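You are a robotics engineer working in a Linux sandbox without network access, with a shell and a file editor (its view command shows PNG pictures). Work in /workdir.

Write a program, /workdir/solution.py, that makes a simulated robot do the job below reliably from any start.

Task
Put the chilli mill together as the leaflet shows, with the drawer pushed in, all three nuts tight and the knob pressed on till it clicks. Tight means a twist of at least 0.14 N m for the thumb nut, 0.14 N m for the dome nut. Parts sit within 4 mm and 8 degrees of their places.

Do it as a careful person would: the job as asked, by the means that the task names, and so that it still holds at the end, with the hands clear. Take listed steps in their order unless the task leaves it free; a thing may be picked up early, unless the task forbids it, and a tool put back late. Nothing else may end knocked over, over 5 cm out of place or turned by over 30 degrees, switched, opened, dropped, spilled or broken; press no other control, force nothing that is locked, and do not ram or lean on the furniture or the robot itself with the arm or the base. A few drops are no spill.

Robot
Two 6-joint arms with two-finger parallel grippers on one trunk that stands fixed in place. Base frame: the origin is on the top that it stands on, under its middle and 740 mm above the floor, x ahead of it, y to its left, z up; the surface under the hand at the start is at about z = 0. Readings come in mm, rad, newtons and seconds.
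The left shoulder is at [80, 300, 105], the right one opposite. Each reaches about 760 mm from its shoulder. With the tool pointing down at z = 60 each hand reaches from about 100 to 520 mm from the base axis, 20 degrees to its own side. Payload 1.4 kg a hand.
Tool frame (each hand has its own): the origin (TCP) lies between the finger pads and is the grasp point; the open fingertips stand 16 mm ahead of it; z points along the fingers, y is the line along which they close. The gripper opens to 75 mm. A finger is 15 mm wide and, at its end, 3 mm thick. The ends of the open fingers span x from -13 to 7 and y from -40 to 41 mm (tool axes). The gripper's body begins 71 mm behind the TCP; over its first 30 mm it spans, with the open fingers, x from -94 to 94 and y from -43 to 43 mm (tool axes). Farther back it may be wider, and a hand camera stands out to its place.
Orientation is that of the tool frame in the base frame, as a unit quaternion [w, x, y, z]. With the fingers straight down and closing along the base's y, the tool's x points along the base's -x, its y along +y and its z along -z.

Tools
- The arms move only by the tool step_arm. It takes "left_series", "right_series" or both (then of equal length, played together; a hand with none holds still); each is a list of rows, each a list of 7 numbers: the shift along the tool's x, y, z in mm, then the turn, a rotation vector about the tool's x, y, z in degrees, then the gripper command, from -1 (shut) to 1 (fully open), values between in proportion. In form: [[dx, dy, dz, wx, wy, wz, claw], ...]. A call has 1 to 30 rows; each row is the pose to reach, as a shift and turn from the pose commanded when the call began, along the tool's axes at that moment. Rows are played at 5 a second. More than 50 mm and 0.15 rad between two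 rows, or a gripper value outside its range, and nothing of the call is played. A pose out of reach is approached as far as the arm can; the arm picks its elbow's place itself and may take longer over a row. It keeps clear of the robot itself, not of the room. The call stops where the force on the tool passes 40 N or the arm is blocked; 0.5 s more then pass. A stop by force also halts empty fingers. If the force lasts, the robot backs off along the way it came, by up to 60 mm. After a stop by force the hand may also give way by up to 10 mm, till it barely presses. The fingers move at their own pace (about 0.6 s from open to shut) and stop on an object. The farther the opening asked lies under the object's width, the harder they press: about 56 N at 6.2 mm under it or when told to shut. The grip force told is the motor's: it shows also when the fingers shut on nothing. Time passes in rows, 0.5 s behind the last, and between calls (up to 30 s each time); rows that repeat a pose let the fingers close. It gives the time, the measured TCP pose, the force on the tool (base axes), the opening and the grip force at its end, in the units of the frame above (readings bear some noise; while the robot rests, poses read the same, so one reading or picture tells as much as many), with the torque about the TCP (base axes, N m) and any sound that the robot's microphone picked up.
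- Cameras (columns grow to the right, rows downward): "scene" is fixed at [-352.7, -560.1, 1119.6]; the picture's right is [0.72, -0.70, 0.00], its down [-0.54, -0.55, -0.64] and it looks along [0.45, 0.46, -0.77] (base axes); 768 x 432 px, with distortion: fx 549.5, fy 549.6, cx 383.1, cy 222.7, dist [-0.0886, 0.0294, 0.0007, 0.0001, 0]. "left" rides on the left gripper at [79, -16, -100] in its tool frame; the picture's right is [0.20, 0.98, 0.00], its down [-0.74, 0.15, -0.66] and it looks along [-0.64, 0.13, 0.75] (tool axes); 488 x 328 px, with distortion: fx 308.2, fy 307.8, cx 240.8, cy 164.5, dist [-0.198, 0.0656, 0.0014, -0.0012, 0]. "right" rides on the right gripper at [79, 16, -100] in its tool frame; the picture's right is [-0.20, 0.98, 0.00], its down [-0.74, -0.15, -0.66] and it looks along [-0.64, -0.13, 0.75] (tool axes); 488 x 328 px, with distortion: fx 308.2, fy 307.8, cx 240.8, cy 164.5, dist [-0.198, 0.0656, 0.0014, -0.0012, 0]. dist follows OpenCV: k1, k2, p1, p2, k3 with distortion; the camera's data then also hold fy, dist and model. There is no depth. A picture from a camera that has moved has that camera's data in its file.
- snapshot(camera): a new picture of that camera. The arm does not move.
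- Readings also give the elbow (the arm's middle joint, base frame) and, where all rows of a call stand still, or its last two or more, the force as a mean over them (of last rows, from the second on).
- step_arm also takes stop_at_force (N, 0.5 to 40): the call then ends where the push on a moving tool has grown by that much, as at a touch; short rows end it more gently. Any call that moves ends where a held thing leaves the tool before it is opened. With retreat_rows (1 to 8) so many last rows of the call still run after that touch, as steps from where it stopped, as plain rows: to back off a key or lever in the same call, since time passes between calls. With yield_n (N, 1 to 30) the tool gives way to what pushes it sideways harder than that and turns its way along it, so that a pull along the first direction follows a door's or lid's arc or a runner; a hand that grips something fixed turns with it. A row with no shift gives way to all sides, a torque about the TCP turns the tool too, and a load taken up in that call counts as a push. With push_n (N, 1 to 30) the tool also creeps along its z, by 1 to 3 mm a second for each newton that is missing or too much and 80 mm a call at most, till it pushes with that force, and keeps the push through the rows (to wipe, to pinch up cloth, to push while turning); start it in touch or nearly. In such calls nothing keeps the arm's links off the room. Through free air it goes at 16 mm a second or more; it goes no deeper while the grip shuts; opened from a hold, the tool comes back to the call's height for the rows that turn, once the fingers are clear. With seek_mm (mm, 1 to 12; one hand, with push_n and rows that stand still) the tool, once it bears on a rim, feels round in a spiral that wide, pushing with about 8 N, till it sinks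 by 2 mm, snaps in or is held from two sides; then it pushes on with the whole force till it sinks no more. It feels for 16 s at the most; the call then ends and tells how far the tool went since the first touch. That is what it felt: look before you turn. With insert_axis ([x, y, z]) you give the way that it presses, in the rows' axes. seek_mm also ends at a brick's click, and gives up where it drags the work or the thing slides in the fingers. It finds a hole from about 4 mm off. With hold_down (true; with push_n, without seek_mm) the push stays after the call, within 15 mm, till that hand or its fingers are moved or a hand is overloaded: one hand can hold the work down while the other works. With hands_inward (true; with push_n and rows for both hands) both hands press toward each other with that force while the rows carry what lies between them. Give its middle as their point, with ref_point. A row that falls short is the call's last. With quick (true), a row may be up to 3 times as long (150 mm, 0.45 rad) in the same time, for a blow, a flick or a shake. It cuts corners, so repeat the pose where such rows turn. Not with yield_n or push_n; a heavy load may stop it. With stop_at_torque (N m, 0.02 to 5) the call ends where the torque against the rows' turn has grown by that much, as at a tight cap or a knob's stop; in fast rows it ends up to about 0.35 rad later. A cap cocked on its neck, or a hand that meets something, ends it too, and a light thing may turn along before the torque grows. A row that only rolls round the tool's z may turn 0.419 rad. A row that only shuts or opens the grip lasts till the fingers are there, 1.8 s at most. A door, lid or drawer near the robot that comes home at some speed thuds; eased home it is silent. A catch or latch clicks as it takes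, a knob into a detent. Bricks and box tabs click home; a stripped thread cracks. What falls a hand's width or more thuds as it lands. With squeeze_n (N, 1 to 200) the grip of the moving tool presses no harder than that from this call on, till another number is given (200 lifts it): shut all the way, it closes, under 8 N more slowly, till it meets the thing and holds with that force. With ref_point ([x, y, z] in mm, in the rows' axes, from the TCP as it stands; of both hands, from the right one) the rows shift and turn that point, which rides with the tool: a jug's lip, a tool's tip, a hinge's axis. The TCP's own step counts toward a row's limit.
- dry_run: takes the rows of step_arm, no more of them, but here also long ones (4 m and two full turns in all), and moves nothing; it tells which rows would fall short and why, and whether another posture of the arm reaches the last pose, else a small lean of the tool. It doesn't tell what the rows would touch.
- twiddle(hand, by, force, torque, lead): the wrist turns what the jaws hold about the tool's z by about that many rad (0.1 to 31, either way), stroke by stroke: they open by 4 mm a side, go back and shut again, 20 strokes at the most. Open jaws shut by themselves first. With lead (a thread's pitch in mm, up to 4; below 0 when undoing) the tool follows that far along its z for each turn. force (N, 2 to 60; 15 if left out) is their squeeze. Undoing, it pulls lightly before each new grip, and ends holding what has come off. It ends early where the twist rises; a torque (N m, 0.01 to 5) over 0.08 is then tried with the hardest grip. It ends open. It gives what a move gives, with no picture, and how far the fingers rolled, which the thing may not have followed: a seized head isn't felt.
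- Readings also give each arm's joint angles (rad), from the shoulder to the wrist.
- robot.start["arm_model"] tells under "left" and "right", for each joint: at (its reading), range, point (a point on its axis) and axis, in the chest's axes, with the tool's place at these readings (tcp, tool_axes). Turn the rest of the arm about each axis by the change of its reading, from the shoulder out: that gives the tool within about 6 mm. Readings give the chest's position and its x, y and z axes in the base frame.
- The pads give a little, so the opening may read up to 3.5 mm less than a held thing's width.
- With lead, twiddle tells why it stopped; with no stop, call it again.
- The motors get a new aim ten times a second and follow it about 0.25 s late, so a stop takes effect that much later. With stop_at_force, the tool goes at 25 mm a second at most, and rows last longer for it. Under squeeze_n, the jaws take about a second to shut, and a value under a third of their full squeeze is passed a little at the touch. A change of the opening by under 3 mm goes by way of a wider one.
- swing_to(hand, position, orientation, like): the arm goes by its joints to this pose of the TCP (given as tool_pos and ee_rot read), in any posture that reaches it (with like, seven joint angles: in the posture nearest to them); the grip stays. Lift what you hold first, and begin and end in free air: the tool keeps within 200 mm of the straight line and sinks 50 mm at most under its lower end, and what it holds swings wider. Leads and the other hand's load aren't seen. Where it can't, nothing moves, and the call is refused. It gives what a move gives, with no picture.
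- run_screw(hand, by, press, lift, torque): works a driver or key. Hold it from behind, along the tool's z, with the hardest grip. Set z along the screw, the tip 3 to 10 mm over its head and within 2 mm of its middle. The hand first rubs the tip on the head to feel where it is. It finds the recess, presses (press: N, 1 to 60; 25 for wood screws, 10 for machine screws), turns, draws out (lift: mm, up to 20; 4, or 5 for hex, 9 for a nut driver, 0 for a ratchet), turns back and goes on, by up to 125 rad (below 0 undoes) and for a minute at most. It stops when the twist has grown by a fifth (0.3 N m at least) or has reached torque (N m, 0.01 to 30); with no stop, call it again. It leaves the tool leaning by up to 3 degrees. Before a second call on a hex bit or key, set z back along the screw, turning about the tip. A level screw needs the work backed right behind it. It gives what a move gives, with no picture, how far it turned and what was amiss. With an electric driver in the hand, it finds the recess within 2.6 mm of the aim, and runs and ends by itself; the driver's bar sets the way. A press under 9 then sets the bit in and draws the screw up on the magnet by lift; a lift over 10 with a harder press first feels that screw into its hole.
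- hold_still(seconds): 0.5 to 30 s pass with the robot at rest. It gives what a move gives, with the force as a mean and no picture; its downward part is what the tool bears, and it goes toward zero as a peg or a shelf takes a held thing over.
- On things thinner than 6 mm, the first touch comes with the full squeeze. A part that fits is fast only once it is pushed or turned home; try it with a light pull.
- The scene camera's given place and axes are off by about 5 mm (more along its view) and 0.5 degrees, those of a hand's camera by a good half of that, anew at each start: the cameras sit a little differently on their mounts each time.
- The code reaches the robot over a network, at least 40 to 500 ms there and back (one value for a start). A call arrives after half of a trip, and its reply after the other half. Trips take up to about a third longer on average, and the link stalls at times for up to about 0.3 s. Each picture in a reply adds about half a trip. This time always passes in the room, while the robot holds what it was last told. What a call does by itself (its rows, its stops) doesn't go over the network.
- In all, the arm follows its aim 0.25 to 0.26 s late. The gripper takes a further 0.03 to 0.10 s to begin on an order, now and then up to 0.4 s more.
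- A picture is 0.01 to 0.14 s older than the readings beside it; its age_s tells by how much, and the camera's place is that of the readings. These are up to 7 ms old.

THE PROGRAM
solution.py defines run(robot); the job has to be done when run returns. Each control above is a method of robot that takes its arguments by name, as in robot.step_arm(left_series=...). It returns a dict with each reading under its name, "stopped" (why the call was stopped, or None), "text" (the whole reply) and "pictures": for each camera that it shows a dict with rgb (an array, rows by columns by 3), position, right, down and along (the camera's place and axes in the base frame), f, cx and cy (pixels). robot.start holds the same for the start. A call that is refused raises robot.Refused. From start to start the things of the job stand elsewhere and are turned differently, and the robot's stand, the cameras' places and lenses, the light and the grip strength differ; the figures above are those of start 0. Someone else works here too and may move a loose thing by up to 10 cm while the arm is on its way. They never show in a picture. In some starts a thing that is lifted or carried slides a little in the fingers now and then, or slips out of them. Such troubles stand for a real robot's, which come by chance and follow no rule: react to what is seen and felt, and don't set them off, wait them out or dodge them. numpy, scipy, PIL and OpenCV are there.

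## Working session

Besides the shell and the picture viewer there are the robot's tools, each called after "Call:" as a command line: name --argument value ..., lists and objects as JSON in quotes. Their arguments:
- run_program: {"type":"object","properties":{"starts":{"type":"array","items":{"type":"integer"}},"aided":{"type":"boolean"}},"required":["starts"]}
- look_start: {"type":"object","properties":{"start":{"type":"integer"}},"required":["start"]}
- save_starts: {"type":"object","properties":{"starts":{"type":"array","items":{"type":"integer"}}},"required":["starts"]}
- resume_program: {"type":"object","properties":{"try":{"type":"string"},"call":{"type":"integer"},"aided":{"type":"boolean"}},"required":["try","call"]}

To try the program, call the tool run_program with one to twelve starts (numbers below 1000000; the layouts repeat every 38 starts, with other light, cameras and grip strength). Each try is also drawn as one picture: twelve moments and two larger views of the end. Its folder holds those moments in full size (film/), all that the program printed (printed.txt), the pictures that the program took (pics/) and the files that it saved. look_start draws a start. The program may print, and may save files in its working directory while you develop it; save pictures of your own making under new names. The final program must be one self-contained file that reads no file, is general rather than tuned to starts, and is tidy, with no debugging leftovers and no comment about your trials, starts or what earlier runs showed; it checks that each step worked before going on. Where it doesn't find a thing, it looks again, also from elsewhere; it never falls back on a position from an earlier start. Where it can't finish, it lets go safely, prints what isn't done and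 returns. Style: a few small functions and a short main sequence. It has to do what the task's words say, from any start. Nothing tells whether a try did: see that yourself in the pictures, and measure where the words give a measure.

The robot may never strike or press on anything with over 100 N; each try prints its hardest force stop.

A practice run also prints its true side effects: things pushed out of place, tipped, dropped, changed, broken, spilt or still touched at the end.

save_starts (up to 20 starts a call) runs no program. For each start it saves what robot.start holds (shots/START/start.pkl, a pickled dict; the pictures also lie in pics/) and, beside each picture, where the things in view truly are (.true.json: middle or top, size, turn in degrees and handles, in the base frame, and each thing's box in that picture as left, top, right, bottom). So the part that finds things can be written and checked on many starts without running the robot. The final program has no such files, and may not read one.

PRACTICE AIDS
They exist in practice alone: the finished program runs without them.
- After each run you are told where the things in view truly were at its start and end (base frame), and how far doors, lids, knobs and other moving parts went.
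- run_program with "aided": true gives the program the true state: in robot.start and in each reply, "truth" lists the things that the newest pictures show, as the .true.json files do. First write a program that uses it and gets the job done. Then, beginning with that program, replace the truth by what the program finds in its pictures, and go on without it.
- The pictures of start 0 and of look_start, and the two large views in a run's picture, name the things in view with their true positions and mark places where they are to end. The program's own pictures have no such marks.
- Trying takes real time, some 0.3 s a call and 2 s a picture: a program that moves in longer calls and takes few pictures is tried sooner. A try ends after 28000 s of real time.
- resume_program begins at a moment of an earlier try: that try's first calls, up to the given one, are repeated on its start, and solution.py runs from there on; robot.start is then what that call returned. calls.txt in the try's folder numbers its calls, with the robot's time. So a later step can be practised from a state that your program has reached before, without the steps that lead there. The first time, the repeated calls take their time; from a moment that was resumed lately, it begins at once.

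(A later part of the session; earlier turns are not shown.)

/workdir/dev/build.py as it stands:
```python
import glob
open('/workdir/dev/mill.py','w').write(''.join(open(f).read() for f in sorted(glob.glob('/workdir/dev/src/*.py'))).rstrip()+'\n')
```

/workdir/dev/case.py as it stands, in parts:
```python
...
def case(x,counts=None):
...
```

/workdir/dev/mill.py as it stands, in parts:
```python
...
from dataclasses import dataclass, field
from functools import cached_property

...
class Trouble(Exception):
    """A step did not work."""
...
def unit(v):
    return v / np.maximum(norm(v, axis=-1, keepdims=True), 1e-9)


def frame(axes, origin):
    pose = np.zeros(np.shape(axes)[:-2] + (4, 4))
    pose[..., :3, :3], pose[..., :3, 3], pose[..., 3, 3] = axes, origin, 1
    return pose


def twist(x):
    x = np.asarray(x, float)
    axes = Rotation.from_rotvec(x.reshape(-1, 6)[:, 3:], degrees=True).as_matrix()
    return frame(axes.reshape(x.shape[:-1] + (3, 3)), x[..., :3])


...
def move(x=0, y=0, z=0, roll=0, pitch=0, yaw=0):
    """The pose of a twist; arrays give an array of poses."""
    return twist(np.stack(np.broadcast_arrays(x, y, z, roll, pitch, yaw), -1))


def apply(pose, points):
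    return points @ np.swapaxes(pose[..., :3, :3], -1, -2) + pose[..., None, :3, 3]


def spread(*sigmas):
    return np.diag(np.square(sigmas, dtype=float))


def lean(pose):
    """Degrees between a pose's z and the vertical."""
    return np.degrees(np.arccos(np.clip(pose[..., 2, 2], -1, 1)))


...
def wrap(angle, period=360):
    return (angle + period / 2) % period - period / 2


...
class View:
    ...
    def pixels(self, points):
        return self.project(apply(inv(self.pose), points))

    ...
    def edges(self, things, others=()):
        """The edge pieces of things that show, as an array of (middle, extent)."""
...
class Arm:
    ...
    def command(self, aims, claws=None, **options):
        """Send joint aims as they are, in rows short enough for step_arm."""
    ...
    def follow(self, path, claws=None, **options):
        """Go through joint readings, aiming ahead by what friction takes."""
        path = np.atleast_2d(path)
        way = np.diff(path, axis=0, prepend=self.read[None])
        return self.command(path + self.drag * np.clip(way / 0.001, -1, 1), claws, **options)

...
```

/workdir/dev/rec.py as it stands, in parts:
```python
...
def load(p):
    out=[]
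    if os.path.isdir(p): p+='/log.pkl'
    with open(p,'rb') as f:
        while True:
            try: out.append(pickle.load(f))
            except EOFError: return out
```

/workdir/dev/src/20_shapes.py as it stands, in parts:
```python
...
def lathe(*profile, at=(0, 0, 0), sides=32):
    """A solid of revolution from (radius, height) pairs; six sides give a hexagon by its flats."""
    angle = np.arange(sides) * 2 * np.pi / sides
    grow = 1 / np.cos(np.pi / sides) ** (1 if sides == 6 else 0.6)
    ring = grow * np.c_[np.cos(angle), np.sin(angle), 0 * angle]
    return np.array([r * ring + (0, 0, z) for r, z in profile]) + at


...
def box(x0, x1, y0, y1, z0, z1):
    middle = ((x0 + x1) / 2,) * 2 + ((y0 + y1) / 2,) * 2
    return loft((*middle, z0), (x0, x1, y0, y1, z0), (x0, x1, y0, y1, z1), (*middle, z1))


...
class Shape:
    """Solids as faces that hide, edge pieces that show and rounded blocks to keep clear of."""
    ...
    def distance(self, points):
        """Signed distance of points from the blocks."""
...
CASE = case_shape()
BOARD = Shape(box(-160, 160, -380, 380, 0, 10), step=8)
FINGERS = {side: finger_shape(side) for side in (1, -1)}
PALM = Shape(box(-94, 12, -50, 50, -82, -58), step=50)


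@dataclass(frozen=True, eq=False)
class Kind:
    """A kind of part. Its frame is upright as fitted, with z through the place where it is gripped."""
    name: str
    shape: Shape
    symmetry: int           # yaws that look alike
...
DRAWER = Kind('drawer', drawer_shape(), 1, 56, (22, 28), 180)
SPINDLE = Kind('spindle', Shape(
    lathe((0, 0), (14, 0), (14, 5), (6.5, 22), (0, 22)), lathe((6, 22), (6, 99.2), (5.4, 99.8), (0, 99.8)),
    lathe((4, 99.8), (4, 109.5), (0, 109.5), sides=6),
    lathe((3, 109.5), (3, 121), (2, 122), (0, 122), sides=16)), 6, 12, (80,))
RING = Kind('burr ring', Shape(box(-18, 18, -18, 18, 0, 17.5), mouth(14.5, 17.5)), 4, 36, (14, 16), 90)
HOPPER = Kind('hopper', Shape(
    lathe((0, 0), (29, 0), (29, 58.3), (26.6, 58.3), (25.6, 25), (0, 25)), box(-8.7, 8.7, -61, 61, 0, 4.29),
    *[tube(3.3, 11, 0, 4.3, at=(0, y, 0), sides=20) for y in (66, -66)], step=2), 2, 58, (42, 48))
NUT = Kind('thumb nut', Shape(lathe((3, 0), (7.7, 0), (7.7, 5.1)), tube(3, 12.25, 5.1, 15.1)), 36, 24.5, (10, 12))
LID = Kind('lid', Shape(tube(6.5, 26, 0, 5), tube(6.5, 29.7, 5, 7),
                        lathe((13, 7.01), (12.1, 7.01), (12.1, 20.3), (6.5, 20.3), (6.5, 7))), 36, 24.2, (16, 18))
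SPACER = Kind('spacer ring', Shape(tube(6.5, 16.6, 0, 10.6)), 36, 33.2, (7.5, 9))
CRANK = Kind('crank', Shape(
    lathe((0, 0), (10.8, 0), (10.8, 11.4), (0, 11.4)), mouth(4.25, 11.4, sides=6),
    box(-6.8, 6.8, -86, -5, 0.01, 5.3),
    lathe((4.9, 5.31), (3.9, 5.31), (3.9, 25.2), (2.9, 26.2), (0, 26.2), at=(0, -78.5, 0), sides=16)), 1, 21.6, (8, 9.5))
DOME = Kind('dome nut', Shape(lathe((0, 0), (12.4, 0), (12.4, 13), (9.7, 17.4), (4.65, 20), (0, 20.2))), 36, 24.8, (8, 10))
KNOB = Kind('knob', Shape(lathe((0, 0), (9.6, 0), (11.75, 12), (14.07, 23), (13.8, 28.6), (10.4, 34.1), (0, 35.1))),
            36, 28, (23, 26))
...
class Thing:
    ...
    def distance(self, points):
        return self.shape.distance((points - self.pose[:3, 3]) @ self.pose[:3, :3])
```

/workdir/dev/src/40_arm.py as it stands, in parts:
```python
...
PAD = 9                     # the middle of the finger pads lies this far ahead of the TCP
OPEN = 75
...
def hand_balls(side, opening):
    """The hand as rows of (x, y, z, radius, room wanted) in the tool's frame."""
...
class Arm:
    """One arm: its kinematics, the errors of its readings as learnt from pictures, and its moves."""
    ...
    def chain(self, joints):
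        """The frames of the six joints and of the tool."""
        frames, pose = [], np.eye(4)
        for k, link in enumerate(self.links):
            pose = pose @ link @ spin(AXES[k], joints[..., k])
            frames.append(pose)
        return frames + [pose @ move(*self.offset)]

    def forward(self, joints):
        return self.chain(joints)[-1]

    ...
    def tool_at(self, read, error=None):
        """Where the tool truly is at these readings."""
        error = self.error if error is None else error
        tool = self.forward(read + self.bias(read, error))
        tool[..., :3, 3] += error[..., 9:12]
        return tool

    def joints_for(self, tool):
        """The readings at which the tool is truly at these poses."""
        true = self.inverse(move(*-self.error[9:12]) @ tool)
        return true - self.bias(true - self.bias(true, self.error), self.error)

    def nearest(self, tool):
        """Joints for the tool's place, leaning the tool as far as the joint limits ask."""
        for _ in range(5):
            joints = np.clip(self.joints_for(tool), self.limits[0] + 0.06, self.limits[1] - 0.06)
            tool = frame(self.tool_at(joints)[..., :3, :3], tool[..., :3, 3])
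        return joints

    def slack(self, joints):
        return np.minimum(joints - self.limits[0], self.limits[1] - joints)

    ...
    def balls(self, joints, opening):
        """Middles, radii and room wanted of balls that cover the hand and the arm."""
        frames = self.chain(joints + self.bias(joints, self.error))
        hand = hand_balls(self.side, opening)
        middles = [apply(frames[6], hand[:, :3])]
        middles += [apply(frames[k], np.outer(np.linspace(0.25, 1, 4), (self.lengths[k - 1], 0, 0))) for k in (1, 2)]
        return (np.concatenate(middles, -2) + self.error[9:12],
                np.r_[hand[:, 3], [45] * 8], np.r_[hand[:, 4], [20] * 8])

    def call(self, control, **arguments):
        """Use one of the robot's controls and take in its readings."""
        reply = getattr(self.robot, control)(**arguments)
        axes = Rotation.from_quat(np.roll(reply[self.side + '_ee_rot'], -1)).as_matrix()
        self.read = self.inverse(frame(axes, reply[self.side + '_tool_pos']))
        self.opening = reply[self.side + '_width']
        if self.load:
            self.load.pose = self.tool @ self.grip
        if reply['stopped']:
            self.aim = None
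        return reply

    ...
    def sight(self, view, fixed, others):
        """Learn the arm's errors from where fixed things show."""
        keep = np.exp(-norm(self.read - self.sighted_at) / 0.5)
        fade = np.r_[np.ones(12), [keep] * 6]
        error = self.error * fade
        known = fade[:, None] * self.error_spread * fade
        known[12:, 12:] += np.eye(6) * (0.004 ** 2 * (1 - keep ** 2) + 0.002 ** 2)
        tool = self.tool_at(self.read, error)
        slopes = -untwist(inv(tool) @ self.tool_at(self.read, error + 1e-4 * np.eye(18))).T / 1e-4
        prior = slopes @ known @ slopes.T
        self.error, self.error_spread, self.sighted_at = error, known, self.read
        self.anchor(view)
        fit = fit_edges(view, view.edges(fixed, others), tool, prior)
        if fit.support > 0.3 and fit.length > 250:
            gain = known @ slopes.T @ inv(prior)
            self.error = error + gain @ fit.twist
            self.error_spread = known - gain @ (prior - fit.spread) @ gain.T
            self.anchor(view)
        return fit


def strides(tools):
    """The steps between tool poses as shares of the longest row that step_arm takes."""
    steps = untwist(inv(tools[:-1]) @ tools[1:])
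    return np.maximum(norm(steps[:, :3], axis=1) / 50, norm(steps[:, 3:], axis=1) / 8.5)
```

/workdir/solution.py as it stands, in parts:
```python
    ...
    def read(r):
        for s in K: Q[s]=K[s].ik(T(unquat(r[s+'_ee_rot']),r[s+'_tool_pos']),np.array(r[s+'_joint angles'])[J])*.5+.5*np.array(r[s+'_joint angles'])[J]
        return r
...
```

```bash
cd /workdir/dev/src && python - <<'E'
s=open('10_geometry.py').read()
s=s.replace("from functools import cached_property","from functools import cache, cached_property")
open('10_geometry.py','w').write(s)
s=open('40_arm.py').read()
s=s.replace("np.linspace(0.25, 1, 4)","np.linspace(0.4, 1, 4)")
s=s.replace("known[12:, 12:] += np.eye(6) * (0.004 ** 2 * (1 - keep ** 2) + 0.002 ** 2)","known[12:, 12:] += spread(4, 4, 4, 4, 4, 8) * (1.25 - keep ** 2) / 1e6")
s=s.replace('''    def call(self, control''','''    def body(self):
        """The arm as things that the other one keeps clear of."""
        frames = self.chain(self.read)
        return [Thing(LINK, frames[1]), Thing(LINK, frames[2]), Thing(HAND, frames[6])]

    def call(self, control''')
open('40_arm.py','w').write(s)
s=open('20_shapes.py').read()
s=s.replace('''PALM = Shape(box(-94, 12, -50, 50, -82, -58), step=50)
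''','''PALM = Shape(box(-94, 12, -50, 50, -82, -58), step=50)
HAND = Shape(box(-94, 12, -65, 65, -105, 16), box(-90, 0, -45, 45, -260, -105), box(0, 96, -34, 34, -135, -82), step=50)
LINK = Shape(box(-40, 300, -45, 45, -45, 45), step=50)
ARM_FOOT = Shape(box(-38, 38, -102, 102, 0, 22), box(-45, 45, -45, 45, 0, 75), step=50)
MAST_FOOT = Shape(lathe((0, 0), (52, 0), (52, 35), (0, 35)), lathe((0, 35), (36, 35), (36, 120), (0, 120)), step=50)
MAST = Shape(lathe((0, 0), (34, 0), (34, 600), (0, 600)), step=50)
LEAFLET_ROOM = Shape(box(0, 120, -310, 310, 0, 290), step=50)
''')
open('20_shapes.py','w').write(s)
E
cat > 50_plan.py <<'E'
# ---------------------------------------------------------------- planning

BLOCKED = 1000              # the cost of a pose that collides or is out of reach
AZIMUTHS = np.arange(0, 360, 10)
TILTS = np.arange(-67.5, 76, 7.5)


@cache
def grips(kind):
    """Tool poses in a part's frame by (azimuth, tilt, height), and what each costs by itself."""
    azimuth, tilt, height = np.meshgrid(AZIMUTHS, TILTS, kind.heights, indexing='ij')
    tools = move(z=height, yaw=azimuth) @ move(pitch=180 - tilt) @ move(z=-PAD)
    hand = hand_balls('left', kind.width)
    gap = kind.shape.distance(apply(tools, hand[:, :3])) - hand[:, 3]
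    clear = (gap > np.where(hand[:, 2] > -70, -2, 8)).all(-1) & (azimuth % kind.grip_step == 0)
    return tools, np.where(clear, ((tilt - 8) / 45) ** 2 + 0.05 * (height - kind.heights[0]), BLOCKED)


def shortfall(share):
    """The cost of having only this share of the room wanted."""
    return (np.maximum(1 - share, 0) ** 2).sum(-1) + BLOCKED * (share < 0).any(-1)


class Bench:
    """What is known of the things around the robot."""

    def __init__(self, robot):
        self.robot = robot
        self.arms = [Arm(robot, side) for side in ('left', 'right')]
        self.case = self.board = None
        self.loose, self.fitted, self.clutter = [], [], []

    def things(self):
        return [self.case, *self.fitted, *self.loose]

    def obstacles(self, arm, with_other=True):
        fixtures = [Thing(MAST_FOOT, move()), Thing(MAST, move(z=80, pitch=-20)),
                    Thing(LEAFLET_ROOM, self.board.pose @ move(178, pitch=18))]
        fixtures += [Thing(ARM_FOOT, move(*a.base)) for a in self.arms]
        others = [t for a in self.arms if a is not arm and with_other for t in a.body()]
        return self.things() + self.clutter + fixtures + others

    def crowding(self, points, radii, room, obstacles):
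        """The cost of balls coming near the table, the board and the obstacles."""
        share = (np.minimum(points[..., 2], self.board.distance(points)) - radii) / np.maximum(room - 2.5, 1.5)
        radii, room = np.broadcast_to(radii, share.shape), np.broadcast_to(room, share.shape)
        for thing in obstacles:
            near = ((points - thing.middle) ** 2).sum(-1) < (thing.shape.radius + radii + room) ** 2
            if near.any():
                share[near] = np.minimum(share[near], (thing.distance(points[near]) - radii[near]) / room[near])
        return shortfall(share)

    def posture_cost(self, arm, joints, opening, obstacles):
        """What postures cost for being near joint limits or obstacles."""
        cost = 4 * shortfall((arm.slack(joints) - 0.03) / 0.15)
        free = cost < BLOCKED
        if free.any():
            cost[free] += self.crowding(*arm.balls(joints[free], opening), obstacles) / 2
        return cost

    def stance_costs(self, arm, part, pose, rise):
        """For each grip, the cost of handling the part at this pose and lifting it by rise."""
        tools, cost = grips(part.kind)
        cost = np.where(cost < BLOCKED, 0., BLOCKED)
        obstacles = [t for t in self.obstacles(arm, with_other=False) if t is not part]
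        wide, shut = min(part.kind.width + 20, OPEN), part.kind.width
        for lift, back, opening in ((0, 0, wide), (rise, 0, shut), (0, 35, wide), (rise / 2, 0, shut)):
            free = cost < BLOCKED
            joints = arm.joints_for(move(z=lift) @ pose @ tools[free] @ move(z=-back))
            cost[free] += self.posture_cost(arm, joints, opening, obstacles) / 2
        return np.where(cost < BLOCKED / 4, cost, BLOCKED)

    def route(self, arm, goal):
        """Joint rows from here to the goal, raised as far as what lies between asks."""
        ends = arm.tool_at(np.array([arm.read, goal]))
        inward = unit((arm.base - ends[:, :3, 3]) * (1, 1, 0))
        obstacles = [t for t in self.obstacles(arm) if t is not arm.load]
        best, least = None, np.inf
        for height, pull in [(0, 0)] + [(h, p) for h in (70, 120, 170, 220, 270, 330, 400) for p in (0, 70, -60)]:
            raised = ends.copy()
            raised[:, 2, 3] = np.maximum(raised[:, 2, 3], height)
            vias = [arm.read, *arm.nearest(raised)[:1], *arm.nearest(frame(raised[:, :3, :3], raised[:, :3, 3] + pull * inward)),
                    *arm.nearest(raised)[1:], goal] if height else [arm.read, goal]
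            path = np.concatenate([np.linspace(a, b, int(2.4 * strides(arm.forward(np.linspace(a, b, 5))).sum()) + 2)[1:]
                                   for a, b in zip(vias, vias[1:]) if abs(a - b).max() > 0.01] or [[goal]])
            if 0.3 * len(path) >= least:
                continue
            points, radii, room = arm.balls(path, arm.opening)
            if arm.load:
                carried = arm.load.shape.points[::len(arm.load.shape.points) // 60]
                points = np.concatenate([points, apply(arm.tool_at(path) @ arm.grip, carried)], 1)
                radii, room = np.r_[radii, [0] * len(carried)], np.r_[room, [4] * len(carried)]
            cost = 0.3 * len(path) + self.crowding(points, radii, room + 16, obstacles).sum()
            if cost < least:
                best, least = path, cost
        if least >= BLOCKED:
            raise Trouble('there is no free way for the %s arm' % arm.side)
        return best[(len(best) - 1) % 2::2]


@dataclass
class Carry:
    """One way to bring a part to a goal."""
    cost: float
    arm: Arm
    tool: np.ndarray        # the grip, in the part's frame
    goal: np.ndarray


def best_carry(arm, part, from_costs, goal, goal_costs):
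    """The cheapest grip, the goal being free to turn by the part's symmetry if it is upright."""
    tools, own = grips(part.kind)
    turns = range(0, len(AZIMUTHS), len(AZIMUTHS) // part.kind.symmetry) if lean(goal) < 10 else [0]
    total = np.array([from_costs + own + np.roll(goal_costs, -turn, 0) for turn in turns])
    turn, *grip = np.unravel_index(total.argmin(), total.shape)
    return Carry(total.min(), arm, tools[tuple(grip)], goal @ move(yaw=AZIMUTHS[turns[turn]]))


E
cd .. && python build.py && cat > truth.py <<'E'
import json,glob,numpy as np
import mill; from mill import *
NAMES={'burr ring':(RING,(0,0,9)),'burr spindle':(SPINDLE,(0,0,61)),'crank knob':(KNOB,(0,0,18)),'dome nut':(DOME,(0,0,10)),'hopper lid':(LID,(0,0,10.5)),'mill crank':(CRANK,(0,-36.5,13)),'mill drawer':(DRAWER,(5.6,0,21)),'mill hopper':(HOPPER,(0,0,29)),'spacer ring':(SPACER,(0,0,5.5)),'thumb nut':(NUT,(0,0,7.5))}
def shot_truth(s):
    out=[]
    for f in sorted(glob.glob(f'/workdir/shots/{s}/pics/*.true.json')):
        out+=json.load(open(f))['things']
    return out
def from_truth(b,truth):
    seen=set(); b.loose=[]
    for t in truth:
        key=(t['name'],*np.round(t['centre']))
        if key in seen: continue
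        seen.add(key); P=move(*t['centre'],yaw=wrap(t['yaw']+90))
        if t['name']=='mill case': b.case=Thing(CASE,P@move(6,0,-49))
        elif 'board' in t['name']: b.board=Thing(BOARD,P@move(z=-5))
        elif t['name'] in NAMES:
            k,c=NAMES[t['name']]
            if t.get('tilt'): P=move(*t['centre'])@move(pitch=-t['tilt'])@move(yaw=wrap(t['yaw']+90))
            b.loose.append(Thing(k.shape,P@move(*-np.array(c)),k))
        elif 'dish' in t['name']: b.clutter.append(Thing(Shape(box(-62,62,-100,100,0,35),step=50),move(*t['centre'][:2])))
E
cat > /tmp/t2.py <<'E'
import sys,time,pickle; sys.path.insert(0,'/workdir/dev')
from truth import *
np.set_printoptions(precision=2,suppress=True,linewidth=170)
print(shot_truth(35)[3])
SE=[(DRAWER,(-55,0,22),30),(SPINDLE,(0,0,65),30),(RING,(0,0,72.3),127),(HOPPER,(0,0,79.5),120),(NUT,(0,66,84),25),(NUT,(0,-66,84),25),(LID,(0,0,133),66),(SPACER,(0,0,153),46),(CRANK,(0,0,164),35),(DOME,(0,0,175),25),(KNOB,(0,-78.5,170),35)]
for s in map(int,sys.argv[1:]):
    class R: start=pickle.load(open(f'/workdir/shots/{s}/start.pkl','rb'))
    b=Bench(R); from_truth(b,shot_truth(s)); t=time.time(); o=[]
    for k,p,rise in SE:
        c=[x for x in b.loose if x.kind is k]
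        seat=b.case.pose@move(*p)
        if k is DRAWER: seat=seat@move(-35)
        if not c: b.fitted.append(Thing(k.shape,seat,k)); continue
        part=c[0]
        C=[best_carry(a,part,b.stance_costs(a,part,part.pose,30),seat,b.stance_costs(a,part,seat,rise)) for a in b.arms]; c=min(C,key=lambda c:c.cost)
        o.append('%s %s %.1f t%d'%(k.name[:4],c.arm.side[0],c.cost,180-lean(c.tool)) if c.cost<BLOCKED else k.name[:4]+' ----')
        b.loose.remove(part); part.pose=seat if k is not DRAWER else seat@move(60); b.fitted.append(part)
    print(s,'|'.join(o),'%.1fs'%(time.time()-t))
E
export OMP_NUM_THREADS=1 OPENBLAS_NUM_THREADS=1; python /tmp/t2.py $(seq 0 37)
```

```text
{'name': 'mill hopper', 'centre': [357.0, -67.0, 39.0], 'size': [154.0, 59.0, 58.0], 'yaw': -170.0, 'tilt': 0, 'foot_top_z': [10.0, 68.0]}
0 draw l 0.6 t15|spin l 0.1 t22|burr r 1.3 t45|hopp r 0.2 t30|thum l 1.4 t45|lid l 0.3 t30|spac l 0.3 t22|cran r 0.3 t30|knob r 0.2 t30 3.4s
1 spin l 0.1 t22|burr r 1.3 t45|hopp r 0.2 t30|thum r 0.0 t14|thum r 2.1 t45|lid l 0.2 t22|spac l 0.4 t30|cran r 0.2 t22|dome l 0.3 t30|knob l 0.2 t30 5.1s
2 draw l 0.6 t15|spin l 0.1 t22|burr l 1.3 t45|hopp l 0.2 t30|thum l 0.1 t22|thum r 0.2 t7|lid l 0.3 t30|spac r 0.4 t30|cran l 0.5 t37|dome r 0.3 t30|knob r 0.2 t30 4.8s
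3 draw l 0.1 t15|spin l 0.1 t22|burr ----|hopp r 0.3 t30|thum l 0.1 t22|thum l 0.1 t22|lid l 0.3 t30|spac l 0.3 t22|cran l 0.3 t30|dome l 0.3 t30|knob r 0.2 t30 5.0s
4 draw l 0.5 t7|spin l 0.0 t15|burr l 1.3 t45|hopp l 0.2 t30|thum l 0.1 t7|thum l 0.0 t7|lid l 0.1 t22|spac l 1.0 t30|cran ----|dome l 0.2 t22|knob l 0.2 t30 5.1s
5 draw l 0.1 t15|spin l 0.1 t22|burr ----|hopp r 0.2 t29|thum r 0.0 t15|lid r 0.2 t22|spac r 0.1 t22|cran r 0.2 t22|dome r 0.3 t22|knob r 0.2 t30 4.1s
6 draw l 0.1 t15|spin l 0.1 t22|burr l 1.3 t45|hopp r 0.4 t37|thum l 0.1 t22|thum r 0.1 t22|lid l 0.2 t22|spac l 0.2 t22|cran r 3.7 t30|dome l 0.3 t22|knob l 0.2 t30 4.7s
7 draw l 0.1 t15|spin l 0.1 t22|burr l 1.3 t45|hopp r 0.2 t30|thum r 0.1 t22|thum r 0.2 t7|lid l 0.3 t30|spac l 0.3 t22|cran l 0.2 t22|dome r 0.3 t30|knob r 0.2 t30 4.9s
8 draw l 0.1 t15|spin l 0.1 t22|burr r 1.3 t45|hopp r 0.2 t30|thum l 0.1 t22|thum l 0.0 t15|lid l 0.3 t30|spac l 0.3 t30|cran l 0.2 t22|dome l 0.3 t30|knob r 0.2 t30 5.0s
9 draw l 0.2 t15|spin l 0.1 t22|burr r 1.3 t45|hopp r 0.2 t30|thum l 0.1 t22|thum r 0.1 t22|lid r 0.3 t29|spac l 0.3 t22|cran r 0.3 t30|dome l 0.3 t30|knob r 0.2 t30 4.8s
10 draw l 3.3 t15|spin l 0.0 t15|burr r 1.3 t45|hopp l 0.2 t30|thum l 0.4 t30|thum l 0.1 t22|lid l 0.1 t22|spac l 0.2 t22|cran r 0.6 t37|dome l 0.2 t22|knob l 0.2 t30 4.6s
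11 draw l 0.1 t15|spin l 0.1 t22|burr l 1.3 t45|hopp r 0.2 t30|thum r 0.9 t30|thum l 0.0 t14|lid l 0.3 t30|spac l 0.3 t22|cran l 0.3 t30|dome r 0.4 t29|knob l 0.4 t37 4.9s
12 draw l 0.0 t0|spin r 0.1 t22|burr l 1.3 t45|hopp r 0.2 t30|thum r 0.0 t15|thum r 0.1 t22|lid r 0.1 t22|spac r 0.2 t22|cran r 0.7 t22|knob r 0.2 t30 4.6s
13 draw l 0.3 t15|spin l 0.0 t15|burr l 1.3 t45|hopp l 0.2 t30|thum l 0.2 t30|thum l 0.0 t7|lid l 0.1 t22|spac l 0.2 t22|cran ----|dome ----|knob l 0.2 t30 5.5s
14 draw l 0.1 t15|spin l 0.0 t15|burr l 1.3 t45|hopp l 0.2 t30|thum l 0.3 t30|thum l 0.0 t7|lid l 0.1 t22|spac l 0.2 t22|cran ----|dome l 0.2 t22|knob l 0.2 t30 4.7s
15 draw ----|spin l 0.1 t22|burr r 1.5 t37|hopp r 0.2 t30|thum l 0.1 t22|thum l 0.0 t15|lid r 0.3 t30|spac l 0.3 t22|cran l 0.2 t22|dome r 0.3 t30|knob r 0.2 t30 4.7s
16 draw l 0.0 t0|spin r 0.1 t22|burr l 1.3 t45|hopp r 0.4 t30|thum r 0.0 t15|thum r 0.1 t22|lid r 0.1 t22|spac r 0.2 t22|cran r 0.2 t22|dome r 0.2 t22|knob r 0.2 t30 4.7s
17 draw l 0.0 t0|spin r 0.1 t22|burr l 1.3 t45|hopp r 0.2 t30|thum r 0.0 t15|thum r 0.1 t7|lid r 0.1 t22|spac l 0.3 t30|cran r 0.1 t22|dome r 0.2 t22|knob r 2.0 t52 6.5s
18 draw l 0.1 t15|spin r 0.1 t22|burr l 1.3 t45|hopp r 0.2 t30|thum r 0.0 t15|thum r 0.1 t22|lid r 0.1 t22|spac r 0.1 t22|cran r 6.2 t22|dome r 0.2 t22|knob r 0.2 t29 7.3s
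19 draw l 0.2 t15|spin l 0.1 t22|burr r 1.3 t45|hopp l 0.2 t30|thum r 0.1 t22|thum r 0.1 t22|lid l 0.3 t30|spac l 0.3 t22|cran l 0.3 t30|dome r 0.3 t30|knob r 0.2 t30 7.3s
20 draw l 0.1 t15|spin l 0.1 t22|burr r 1.3 t45|hopp l 0.4 t37|thum l 0.1 t22|thum l 0.0 t14|lid l 0.2 t22|spac l 0.2 t22|cran r 3.6 t37|dome l 0.3 t22|knob l 0.2 t30 7.0s
21 draw l 6.5 t15|spin l 0.0 t15|burr r 1.3 t45|hopp l 0.2 t30|thum l 0.1 t7|thum l 0.1 t22|lid l 0.1 t22|cran l 4.2 t22|dome l 0.2 t22|knob l 0.2 t30 6.4s
22 draw l 0.1 t15|spin l 0.1 t22|burr l 1.3 t45|hopp r 0.2 t30|thum ----|thum l 0.0 t14|lid l 0.3 t30|spac l 0.3 t22|cran ----|dome l 0.3 t30 6.3s
23 draw l 0.5 t7|spin l 0.0 t15|burr r 1.3 t45|hopp l 0.3 t30|thum l 0.1 t7|thum r 0.1 t22|lid l 0.1 t22|spac l 0.2 t22|cran r 0.5 t37|dome l 0.2 t22|knob l 0.2 t30 7.9s
24 draw l 0.1 t15|spin l 0.1 t22|burr l 1.3 t45|hopp l 0.2 t30|thum l 1.7 t60|thum l 0.1 t22|lid l 0.2 t22|spac l 0.2 t22|cran r 0.3 t30|dome l 0.7 t37|knob l 0.2 t30 5.7s
25 draw r 0.1 t15|spin l 0.1 t22|burr r 1.3 t45|hopp r 0.2 t30|thum r 0.1 t22|thum r 0.1 t22|lid l 0.3 t30|spac l 0.3 t22|cran r 3.5 t30|dome r 0.3 t30|knob r 0.2 t30 5.5s
26 draw l 0.0 t0|spin r 0.1 t22|burr l 1.3 t45|hopp r 0.2 t30|thum r 0.0 t15|thum r 0.1 t22|lid r 0.1 t22|spac r 0.2 t22|cran r 0.2 t22|dome r 0.2 t22|knob r 0.2 t30 5.8s
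27 draw ----|burr l 1.3 t45|hopp l 0.2 t30|thum l 0.0 t7|thum l 0.0 t7|lid l 0.1 t22|spac l 0.2 t22|cran r 0.2 t30|dome l 0.3 t22|knob l 0.2 t30 4.9s
28 draw l 6.7 t7|spin l 0.1 t22|burr ----|hopp l 0.2 t30|thum l 0.0 t14|thum l 0.1 t22|lid l 0.1 t22|spac l 0.2 t22|cran ----|dome l 0.2 t22|knob l 0.2 t30 4.3s
29 draw l 0.6 t15|spin l 0.1 t22|burr l 1.3 t45|hopp r 0.2 t30|thum l 0.1 t22|thum l 0.0 t15|lid r 0.3 t30|spac l 0.3 t22|cran l 0.2 t22|dome l 0.3 t30|knob r 0.2 t30 5.4s
30 draw l 0.4 t7|spin l 0.1 t22|burr r 1.3 t45|hopp r 0.2 t30|thum r 0.0 t15|thum l 0.1 t22|lid r 0.2 t22|spac r 0.2 t22|cran ----|dome r 0.3 t22|knob r 0.3 t30 5.1s
31 draw l 2.9 t0|spin l 0.1 t22|burr l 1.3 t45|hopp r 0.2 t30|thum r 0.3 t15|thum l 0.1 t22|lid l 0.3 t30|spac r 0.2 t30|cran ----|dome ----|knob r 0.2 t30 5.0s
32 draw l 0.1 t15|spin l 0.1 t22|burr r 1.3 t45|hopp r 0.2 t30|thum r 0.1 t22|thum l 0.0 t14|lid l 0.3 t30|spac l 0.3 t22|cran r 3.3 t30|dome l 0.3 t30|knob r 0.2 t30 6.0s
33 draw l 0.0 t0|spin r 0.1 t22|burr l 1.3 t45|hopp r 0.2 t29|thum r 0.0 t15|thum r 0.1 t22|lid r 0.1 t22|spac r 0.2 t22|cran r 1.6 t30|dome r 0.2 t22|knob r 0.2 t30 6.5s
34 draw l 3.2 t15|spin l 0.0 t15|burr l 1.4 t37|hopp l 0.2 t30|thum l 0.1 t7|thum l 0.0 t7|lid l 0.1 t22|spac l 0.2 t22|cran l 0.4 t30|dome l 0.2 t22|knob l 0.2 t30 6.1s
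35 draw l 0.1 t15|spin l 0.0 t15|burr l 1.3 t45|hopp l 0.2 t30|thum r 0.8 t30|thum l 0.0 t7|lid l 0.1 t22|spac l 0.2 t22|cran r 0.5 t37|dome l 0.3 t30|knob l 2.9 t67 6.8s
36 draw l 0.0 t0|spin r 0.1 t22|burr r 2.0 t37|hopp r 0.2 t30|thum r 0.0 t15|thum r 0.1 t22|lid r 0.1 t22|spac r 0.2 t22|cran l 0.4 t30|dome r 0.2 t22|knob r 0.2 t30 7.6s
37 draw ----|spin l 0.0 t15|burr l 1.4 t37|hopp l 0.2 t30|thum l 0.0 t7|thum l 0.0 t7|lid l 0.1 t22|spac l 0.2 t22|cran ----|dome l 0.3 t22|knob l 0.2 t30 6.6s
```

```bash
cd /workdir/dev && cat > harness.py <<'E'
import os,sys,pickle,time,io
import numpy as np, cv2
import mill
np.set_printoptions(precision=2,suppress=True,linewidth=170)
class Rec:
    def __init__(s,robot,n0=0):
        s._r=robot; s.start=robot.start; s.Refused=robot.Refused; s.n=n0; s.f=open('log.pkl','wb'); s.t0=time.time(); s.c0=time.process_time(); s.sim=robot.start.get('time',0); s.pic=None; s.out=open('out.txt','w',buffering=1)
        pickle.dump(('start',{},robot.start,0),s.f); os.makedirs('ov',exist_ok=True)
    def __getattr__(s,n):
        f=getattr(s._r,n)
        def g(**k):
            flush(); t=time.time(); r=f(**k); s.n+=1; s.sim=r.get('time',s.sim); s.last=r
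            q=dict(r)
            if 'pictures' in q: q['pictures']={c:{a:(b if a!='rgb' else cv2.imencode('.png',b)[1]) for a,b in p.items()} for c,p in q['pictures'].items()}
            pickle.dump((n,k,q,time.time()-t),s.f); s.f.flush()
            if r.get('stopped'): log('STOP',n,r['stopped'])
            ex=extra(r)
            if ex and n!='snapshot': log('  text:',ex)
            return r
        return g
def extra(r):
    return ' | '.join(l for l in r.get('text','').split('\n') if l and not l.startswith(('left_','right_','time:','chest')))[:400]
def load(p):
    out=[]
    with open(p+'/log.pkl','rb') as f:
        while True:
            try: e=pickle.load(f)
            except (EOFError,pickle.UnpicklingError): return out
            for q in e[2].get('pictures',{}).values():
                if q['rgb'].ndim<3: q['rgb']=cv2.imdecode(q['rgb'],1)
            out.append(e)
R=None; OV={}
def log(*a):
    if R is None: print(*a)
    else: print('[%d %.0fs]'%(R.n,R.sim),*[('%.2f'%x if isinstance(x,float) else x) for x in a],file=R.out)
def flush():
    for v,n,items in OV.values(): cv2.imwrite('ov/%03d.jpg'%n,overlay(v,items),[1,88])
    OV.clear()
def overlay(v,items,k=2):
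    im=cv2.resize((255*(v.rgb[...,::-1]/255)**.75).astype(np.uint8),None,fx=k,fy=k,interpolation=cv2.INTER_CUBIC)
    for uv,s in items:
        for p in ((uv+.5)*k-.5).round().astype(int):
            if 0<=p[0]<im.shape[1] and 0<=p[1]<im.shape[0]: im[p[1],p[0]]=(0,255,0) if s>.3 else (0,0,255)
    return im[::-1,::-1] if v.size[0]<600 else im
def mark(view,pts,s=1):
    OV.setdefault(id(view),(view,R.n if R else 0,[]))[2].append((view.pixels(pts),s))
_fit=mill.fit_edges
QUIET=[False]
def fit_edges(view,edges,pivot,prior,guesses=2,start=None):
    f=_fit(view,edges,pivot,prior,guesses,start)
    if R and len(edges) and not QUIET[0] and (start is not None or sys._getframe(1).f_code.co_name!='fit_thing'):
        mark(view,mill.apply(pivot@mill.twist(f.twist)@mill.inv(pivot),edges[:,0]),f.support)
    return f
mill.fit_edges=fit_edges
def named():
    d={k:v for k,v in vars(mill).items() if isinstance(v,(mill.Shape,mill.Kind))}
    d.update({k+'.shape':v.shape for k,v in d.items() if isinstance(v,mill.Kind)}); return d
def save(name,obj):
    ids={id(v):k for k,v in named().items()}
    class P(pickle.Pickler):
        def persistent_id(s,o): return 'robot' if o is R else ids.get(id(o))
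    with open('ck_%s.pkl'%name,'wb') as f: pickle.dump(R.n,f); P(f).dump(obj)
    log('CHECKPOINT',name)
def restore(path,robot=None):
    class U(pickle.Unpickler):
        def persistent_load(s,k): return robot or R if k=='robot' else named()[k]
    with open(path,'rb') as f:
        n=pickle.load(f)
        if R: R.n=n
        return U(f).load()
def begin(robot):
    global R; R=Rec(robot); return R
def end():
    flush(); print('calls',R.n,'sim %.0f real %.0f cpu %.0f'%(R.sim,time.time()-R.t0,time.process_time()-R.c0))
E
cd /workdir && cat > solution.py <<'E'
import os; os.environ['OPENBLAS_NUM_THREADS']='1'
import sys; sys.path.insert(0,'/workdir/dev')
import harness as H; from harness import log
from truth import *
def run(robot):
    import time; print('begin',time.time()%10000)
    b=Bench(H.begin(robot)); from_truth(b,robot.start['truth']); rng=np.random.default_rng(0)
    a=b.arms[0]; D=[]
    for G in (move(316,10,215,yaw=-45)@move(pitch=150),move(316,76,135,yaw=-20)@move(pitch=165)):
        q0=a.joints_for(G); a.follow(b.route(a,q0)); log('route miss',(a.read-q0)*1000)
        up=np.array([.6,-1,-1,-1,1,1])
        for name in 'ABCD':
            for k in range(4):
                q=q0+rng.normal(0,.002,6); d=a.drag*np.sign(up)
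                if name=='A': a.command([q+up*.012+d]*2+[q-d])
                if name=='B': a.command([q+up*.012+d]*2+[q+up*.008-d,q+up*.004-d,q-d])
                if name=='C': a.command([q+up*.025+d]*2+[q-d])
                if name=='D': a.command([q+d*1.7]*1+[q-d*1.5,q+d*1.3,q-d*1.1,q+d,q])
                log(name,(a.read-q)*1000,(a.tool-a.tool_at(q))[:3,3])
    H.end(); print('end',time.time()%10000)
E
```

```text
(no output)
```

Call:
run_program --starts '[3,2]' --aided true

```text
start 3: the program ran to its end; ended at 68 s after 35 calls; force stops 0; side effects: none; picture: runs/008_start3/film.png
truly, at the start (base frame, mm): mill drawer middle [356.0, 293.0, 31.0], turned -19.0 degrees; burr spindle middle [395.0, 155.0, 71.0], turned -90.0 degrees; burr ring middle [426.0, 21.0, 19.0], turned 124.0 degrees; mill hopper middle [413.0, -183.0, 39.0], turned -13.0 degrees; hopper lid middle [136.0, 112.0, 11.0], turned 91.0 degrees; spacer ring middle [445.0, 148.0, 16.0], turned 170.0 degrees; mill crank middle [240.0, -268.0, 23.0], turned -57.0 degrees; thumb nut middle [188.0, 11.0, 18.0], turned 27.0 degrees; thumb nut middle [438.0, -76.0, 18.0], turned 5.0 degrees; dome nut middle [142.0, -85.0, 10.0], turned 4.0 degrees; crank knob middle [402.0, -328.0, 28.0], turned -103.0 degrees; yellow drumette middle [270.0, -499.0, 19.0], turned -2.0 degrees; oblong dish middle [270.0, -500.0, 6.0], turned 180.0 degrees; mill case middle [310.0, 10.0, 59.0], turned -90.0 degrees; white prep board middle [335.0, 10.0, 5.0], turned -90.0 degrees; red drumette middle [270.0, -562.0, 18.0], turned 176.0 degrees
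truly, at the end (base frame, mm): mill drawer middle [356.0, 293.0, 31.0], turned -19.0 degrees; burr spindle middle [395.0, 155.0, 71.0], turned -90.0 degrees; burr ring middle [426.0, 21.0, 19.0], turned 124.0 degrees; mill hopper middle [413.0, -183.0, 39.0], turned -13.0 degrees; hopper lid middle [136.0, 112.0, 11.0], turned 91.0 degrees; spacer ring middle [445.0, 148.0, 16.0], turned 170.0 degrees; mill crank middle [240.0, -268.0, 23.0], turned -57.0 degrees; thumb nut middle [188.0, 11.0, 18.0], turned 27.0 degrees; thumb nut middle [438.0, -76.0, 18.0], turned 5.0 degrees; dome nut middle [142.0, -85.0, 10.0], turned 4.0 degrees; crank knob middle [402.0, -328.0, 28.0], turned -103.0 degrees; mill case middle [310.0, 10.0, 59.0], turned -90.0 degrees; white prep board middle [335.0, 10.0, 5.0], turned -90.0 degrees; yellow drumette middle [270.0, -499.0, 19.0], turned -2.0 degrees; oblong dish middle [270.0, -500.0, 6.0], turned 180.0 degrees; leaflet middle [621.0, -2.0, 133.0], turned -90.0 degrees
begin 1560.6972093582153
calls 35 sim 68 real 81 cpu 1
end 1642.0848438739777

start 2: the program ran to its end; ended at 68 s after 35 calls; force stops 0; side effects: none; picture: runs/008_start2/film.png
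truly, at the start (base frame, mm): mill drawer middle [251.0, 361.0, 31.0], turned 146.0 degrees; burr spindle middle [395.0, 155.0, 71.0], turned -90.0 degrees; burr ring middle [476.0, -4.0, 19.0], turned -162.0 degrees; mill hopper middle [402.0, -289.0, 39.0], turned -103.0 degrees; hopper lid middle [433.0, 277.0, 21.0], turned -7.0 degrees; spacer ring middle [170.0, 251.0, 14.0], turned -100.0 degrees; mill crank middle [294.0, -123.0, 23.0], turned 18.0 degrees; thumb nut middle [203.0, 56.0, 18.0], turned -167.0 degrees; thumb nut middle [491.0, -154.0, 18.0], turned 8.0 degrees; dome nut middle [208.0, -303.0, 20.0], turned -158.0 degrees; crank knob middle [297.0, -207.0, 28.0], turned 51.0 degrees; brown drumette middle [270.0, -438.0, 18.0], turned -176.0 degrees; yellow drumette middle [270.0, -499.0, 19.0], turned -2.0 degrees; oblong dish middle [270.0, -500.0, 6.0], turned 180.0 degrees; mill case middle [310.0, 10.0, 59.0], turned -90.0 degrees; white prep board middle [335.0, 10.0, 5.0], turned -90.0 degrees
truly, at the end (base frame, mm): mill drawer middle [251.0, 361.0, 31.0], turned 146.0 degrees; burr spindle middle [395.0, 155.0, 71.0], turned -90.0 degrees; burr ring middle [476.0, -4.0, 19.0], turned -162.0 degrees; mill hopper middle [402.0, -289.0, 39.0], turned -103.0 degrees; hopper lid middle [433.0, 277.0, 21.0], turned -7.0 degrees; spacer ring middle [170.0, 251.0, 14.0], turned -100.0 degrees; mill crank middle [294.0, -123.0, 23.0], turned 18.0 degrees; thumb nut middle [203.0, 56.0, 18.0], turned -167.0 degrees; thumb nut middle [491.0, -154.0, 18.0], turned 8.0 degrees; dome nut middle [208.0, -303.0, 20.0], turned -158.0 degrees; crank knob middle [297.0, -207.0, 28.0], turned 51.0 degrees; mill case middle [310.0, 10.0, 59.0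], turned -90.0 degrees; white prep board middle [335.0, 10.0, 5.0], turned -90.0 degrees; brown drumette middle [270.0, -438.0, 18.0], turned -176.0 degrees; yellow drumette middle [270.0, -499.0, 19.0], turned -2.0 degrees; oblong dish middle [270.0, -500.0, 6.0], turned 180.0 degrees
begin 1559.7516865730286
calls 35 sim 68 real 80 cpu 1
end 1639.5891509056091
```

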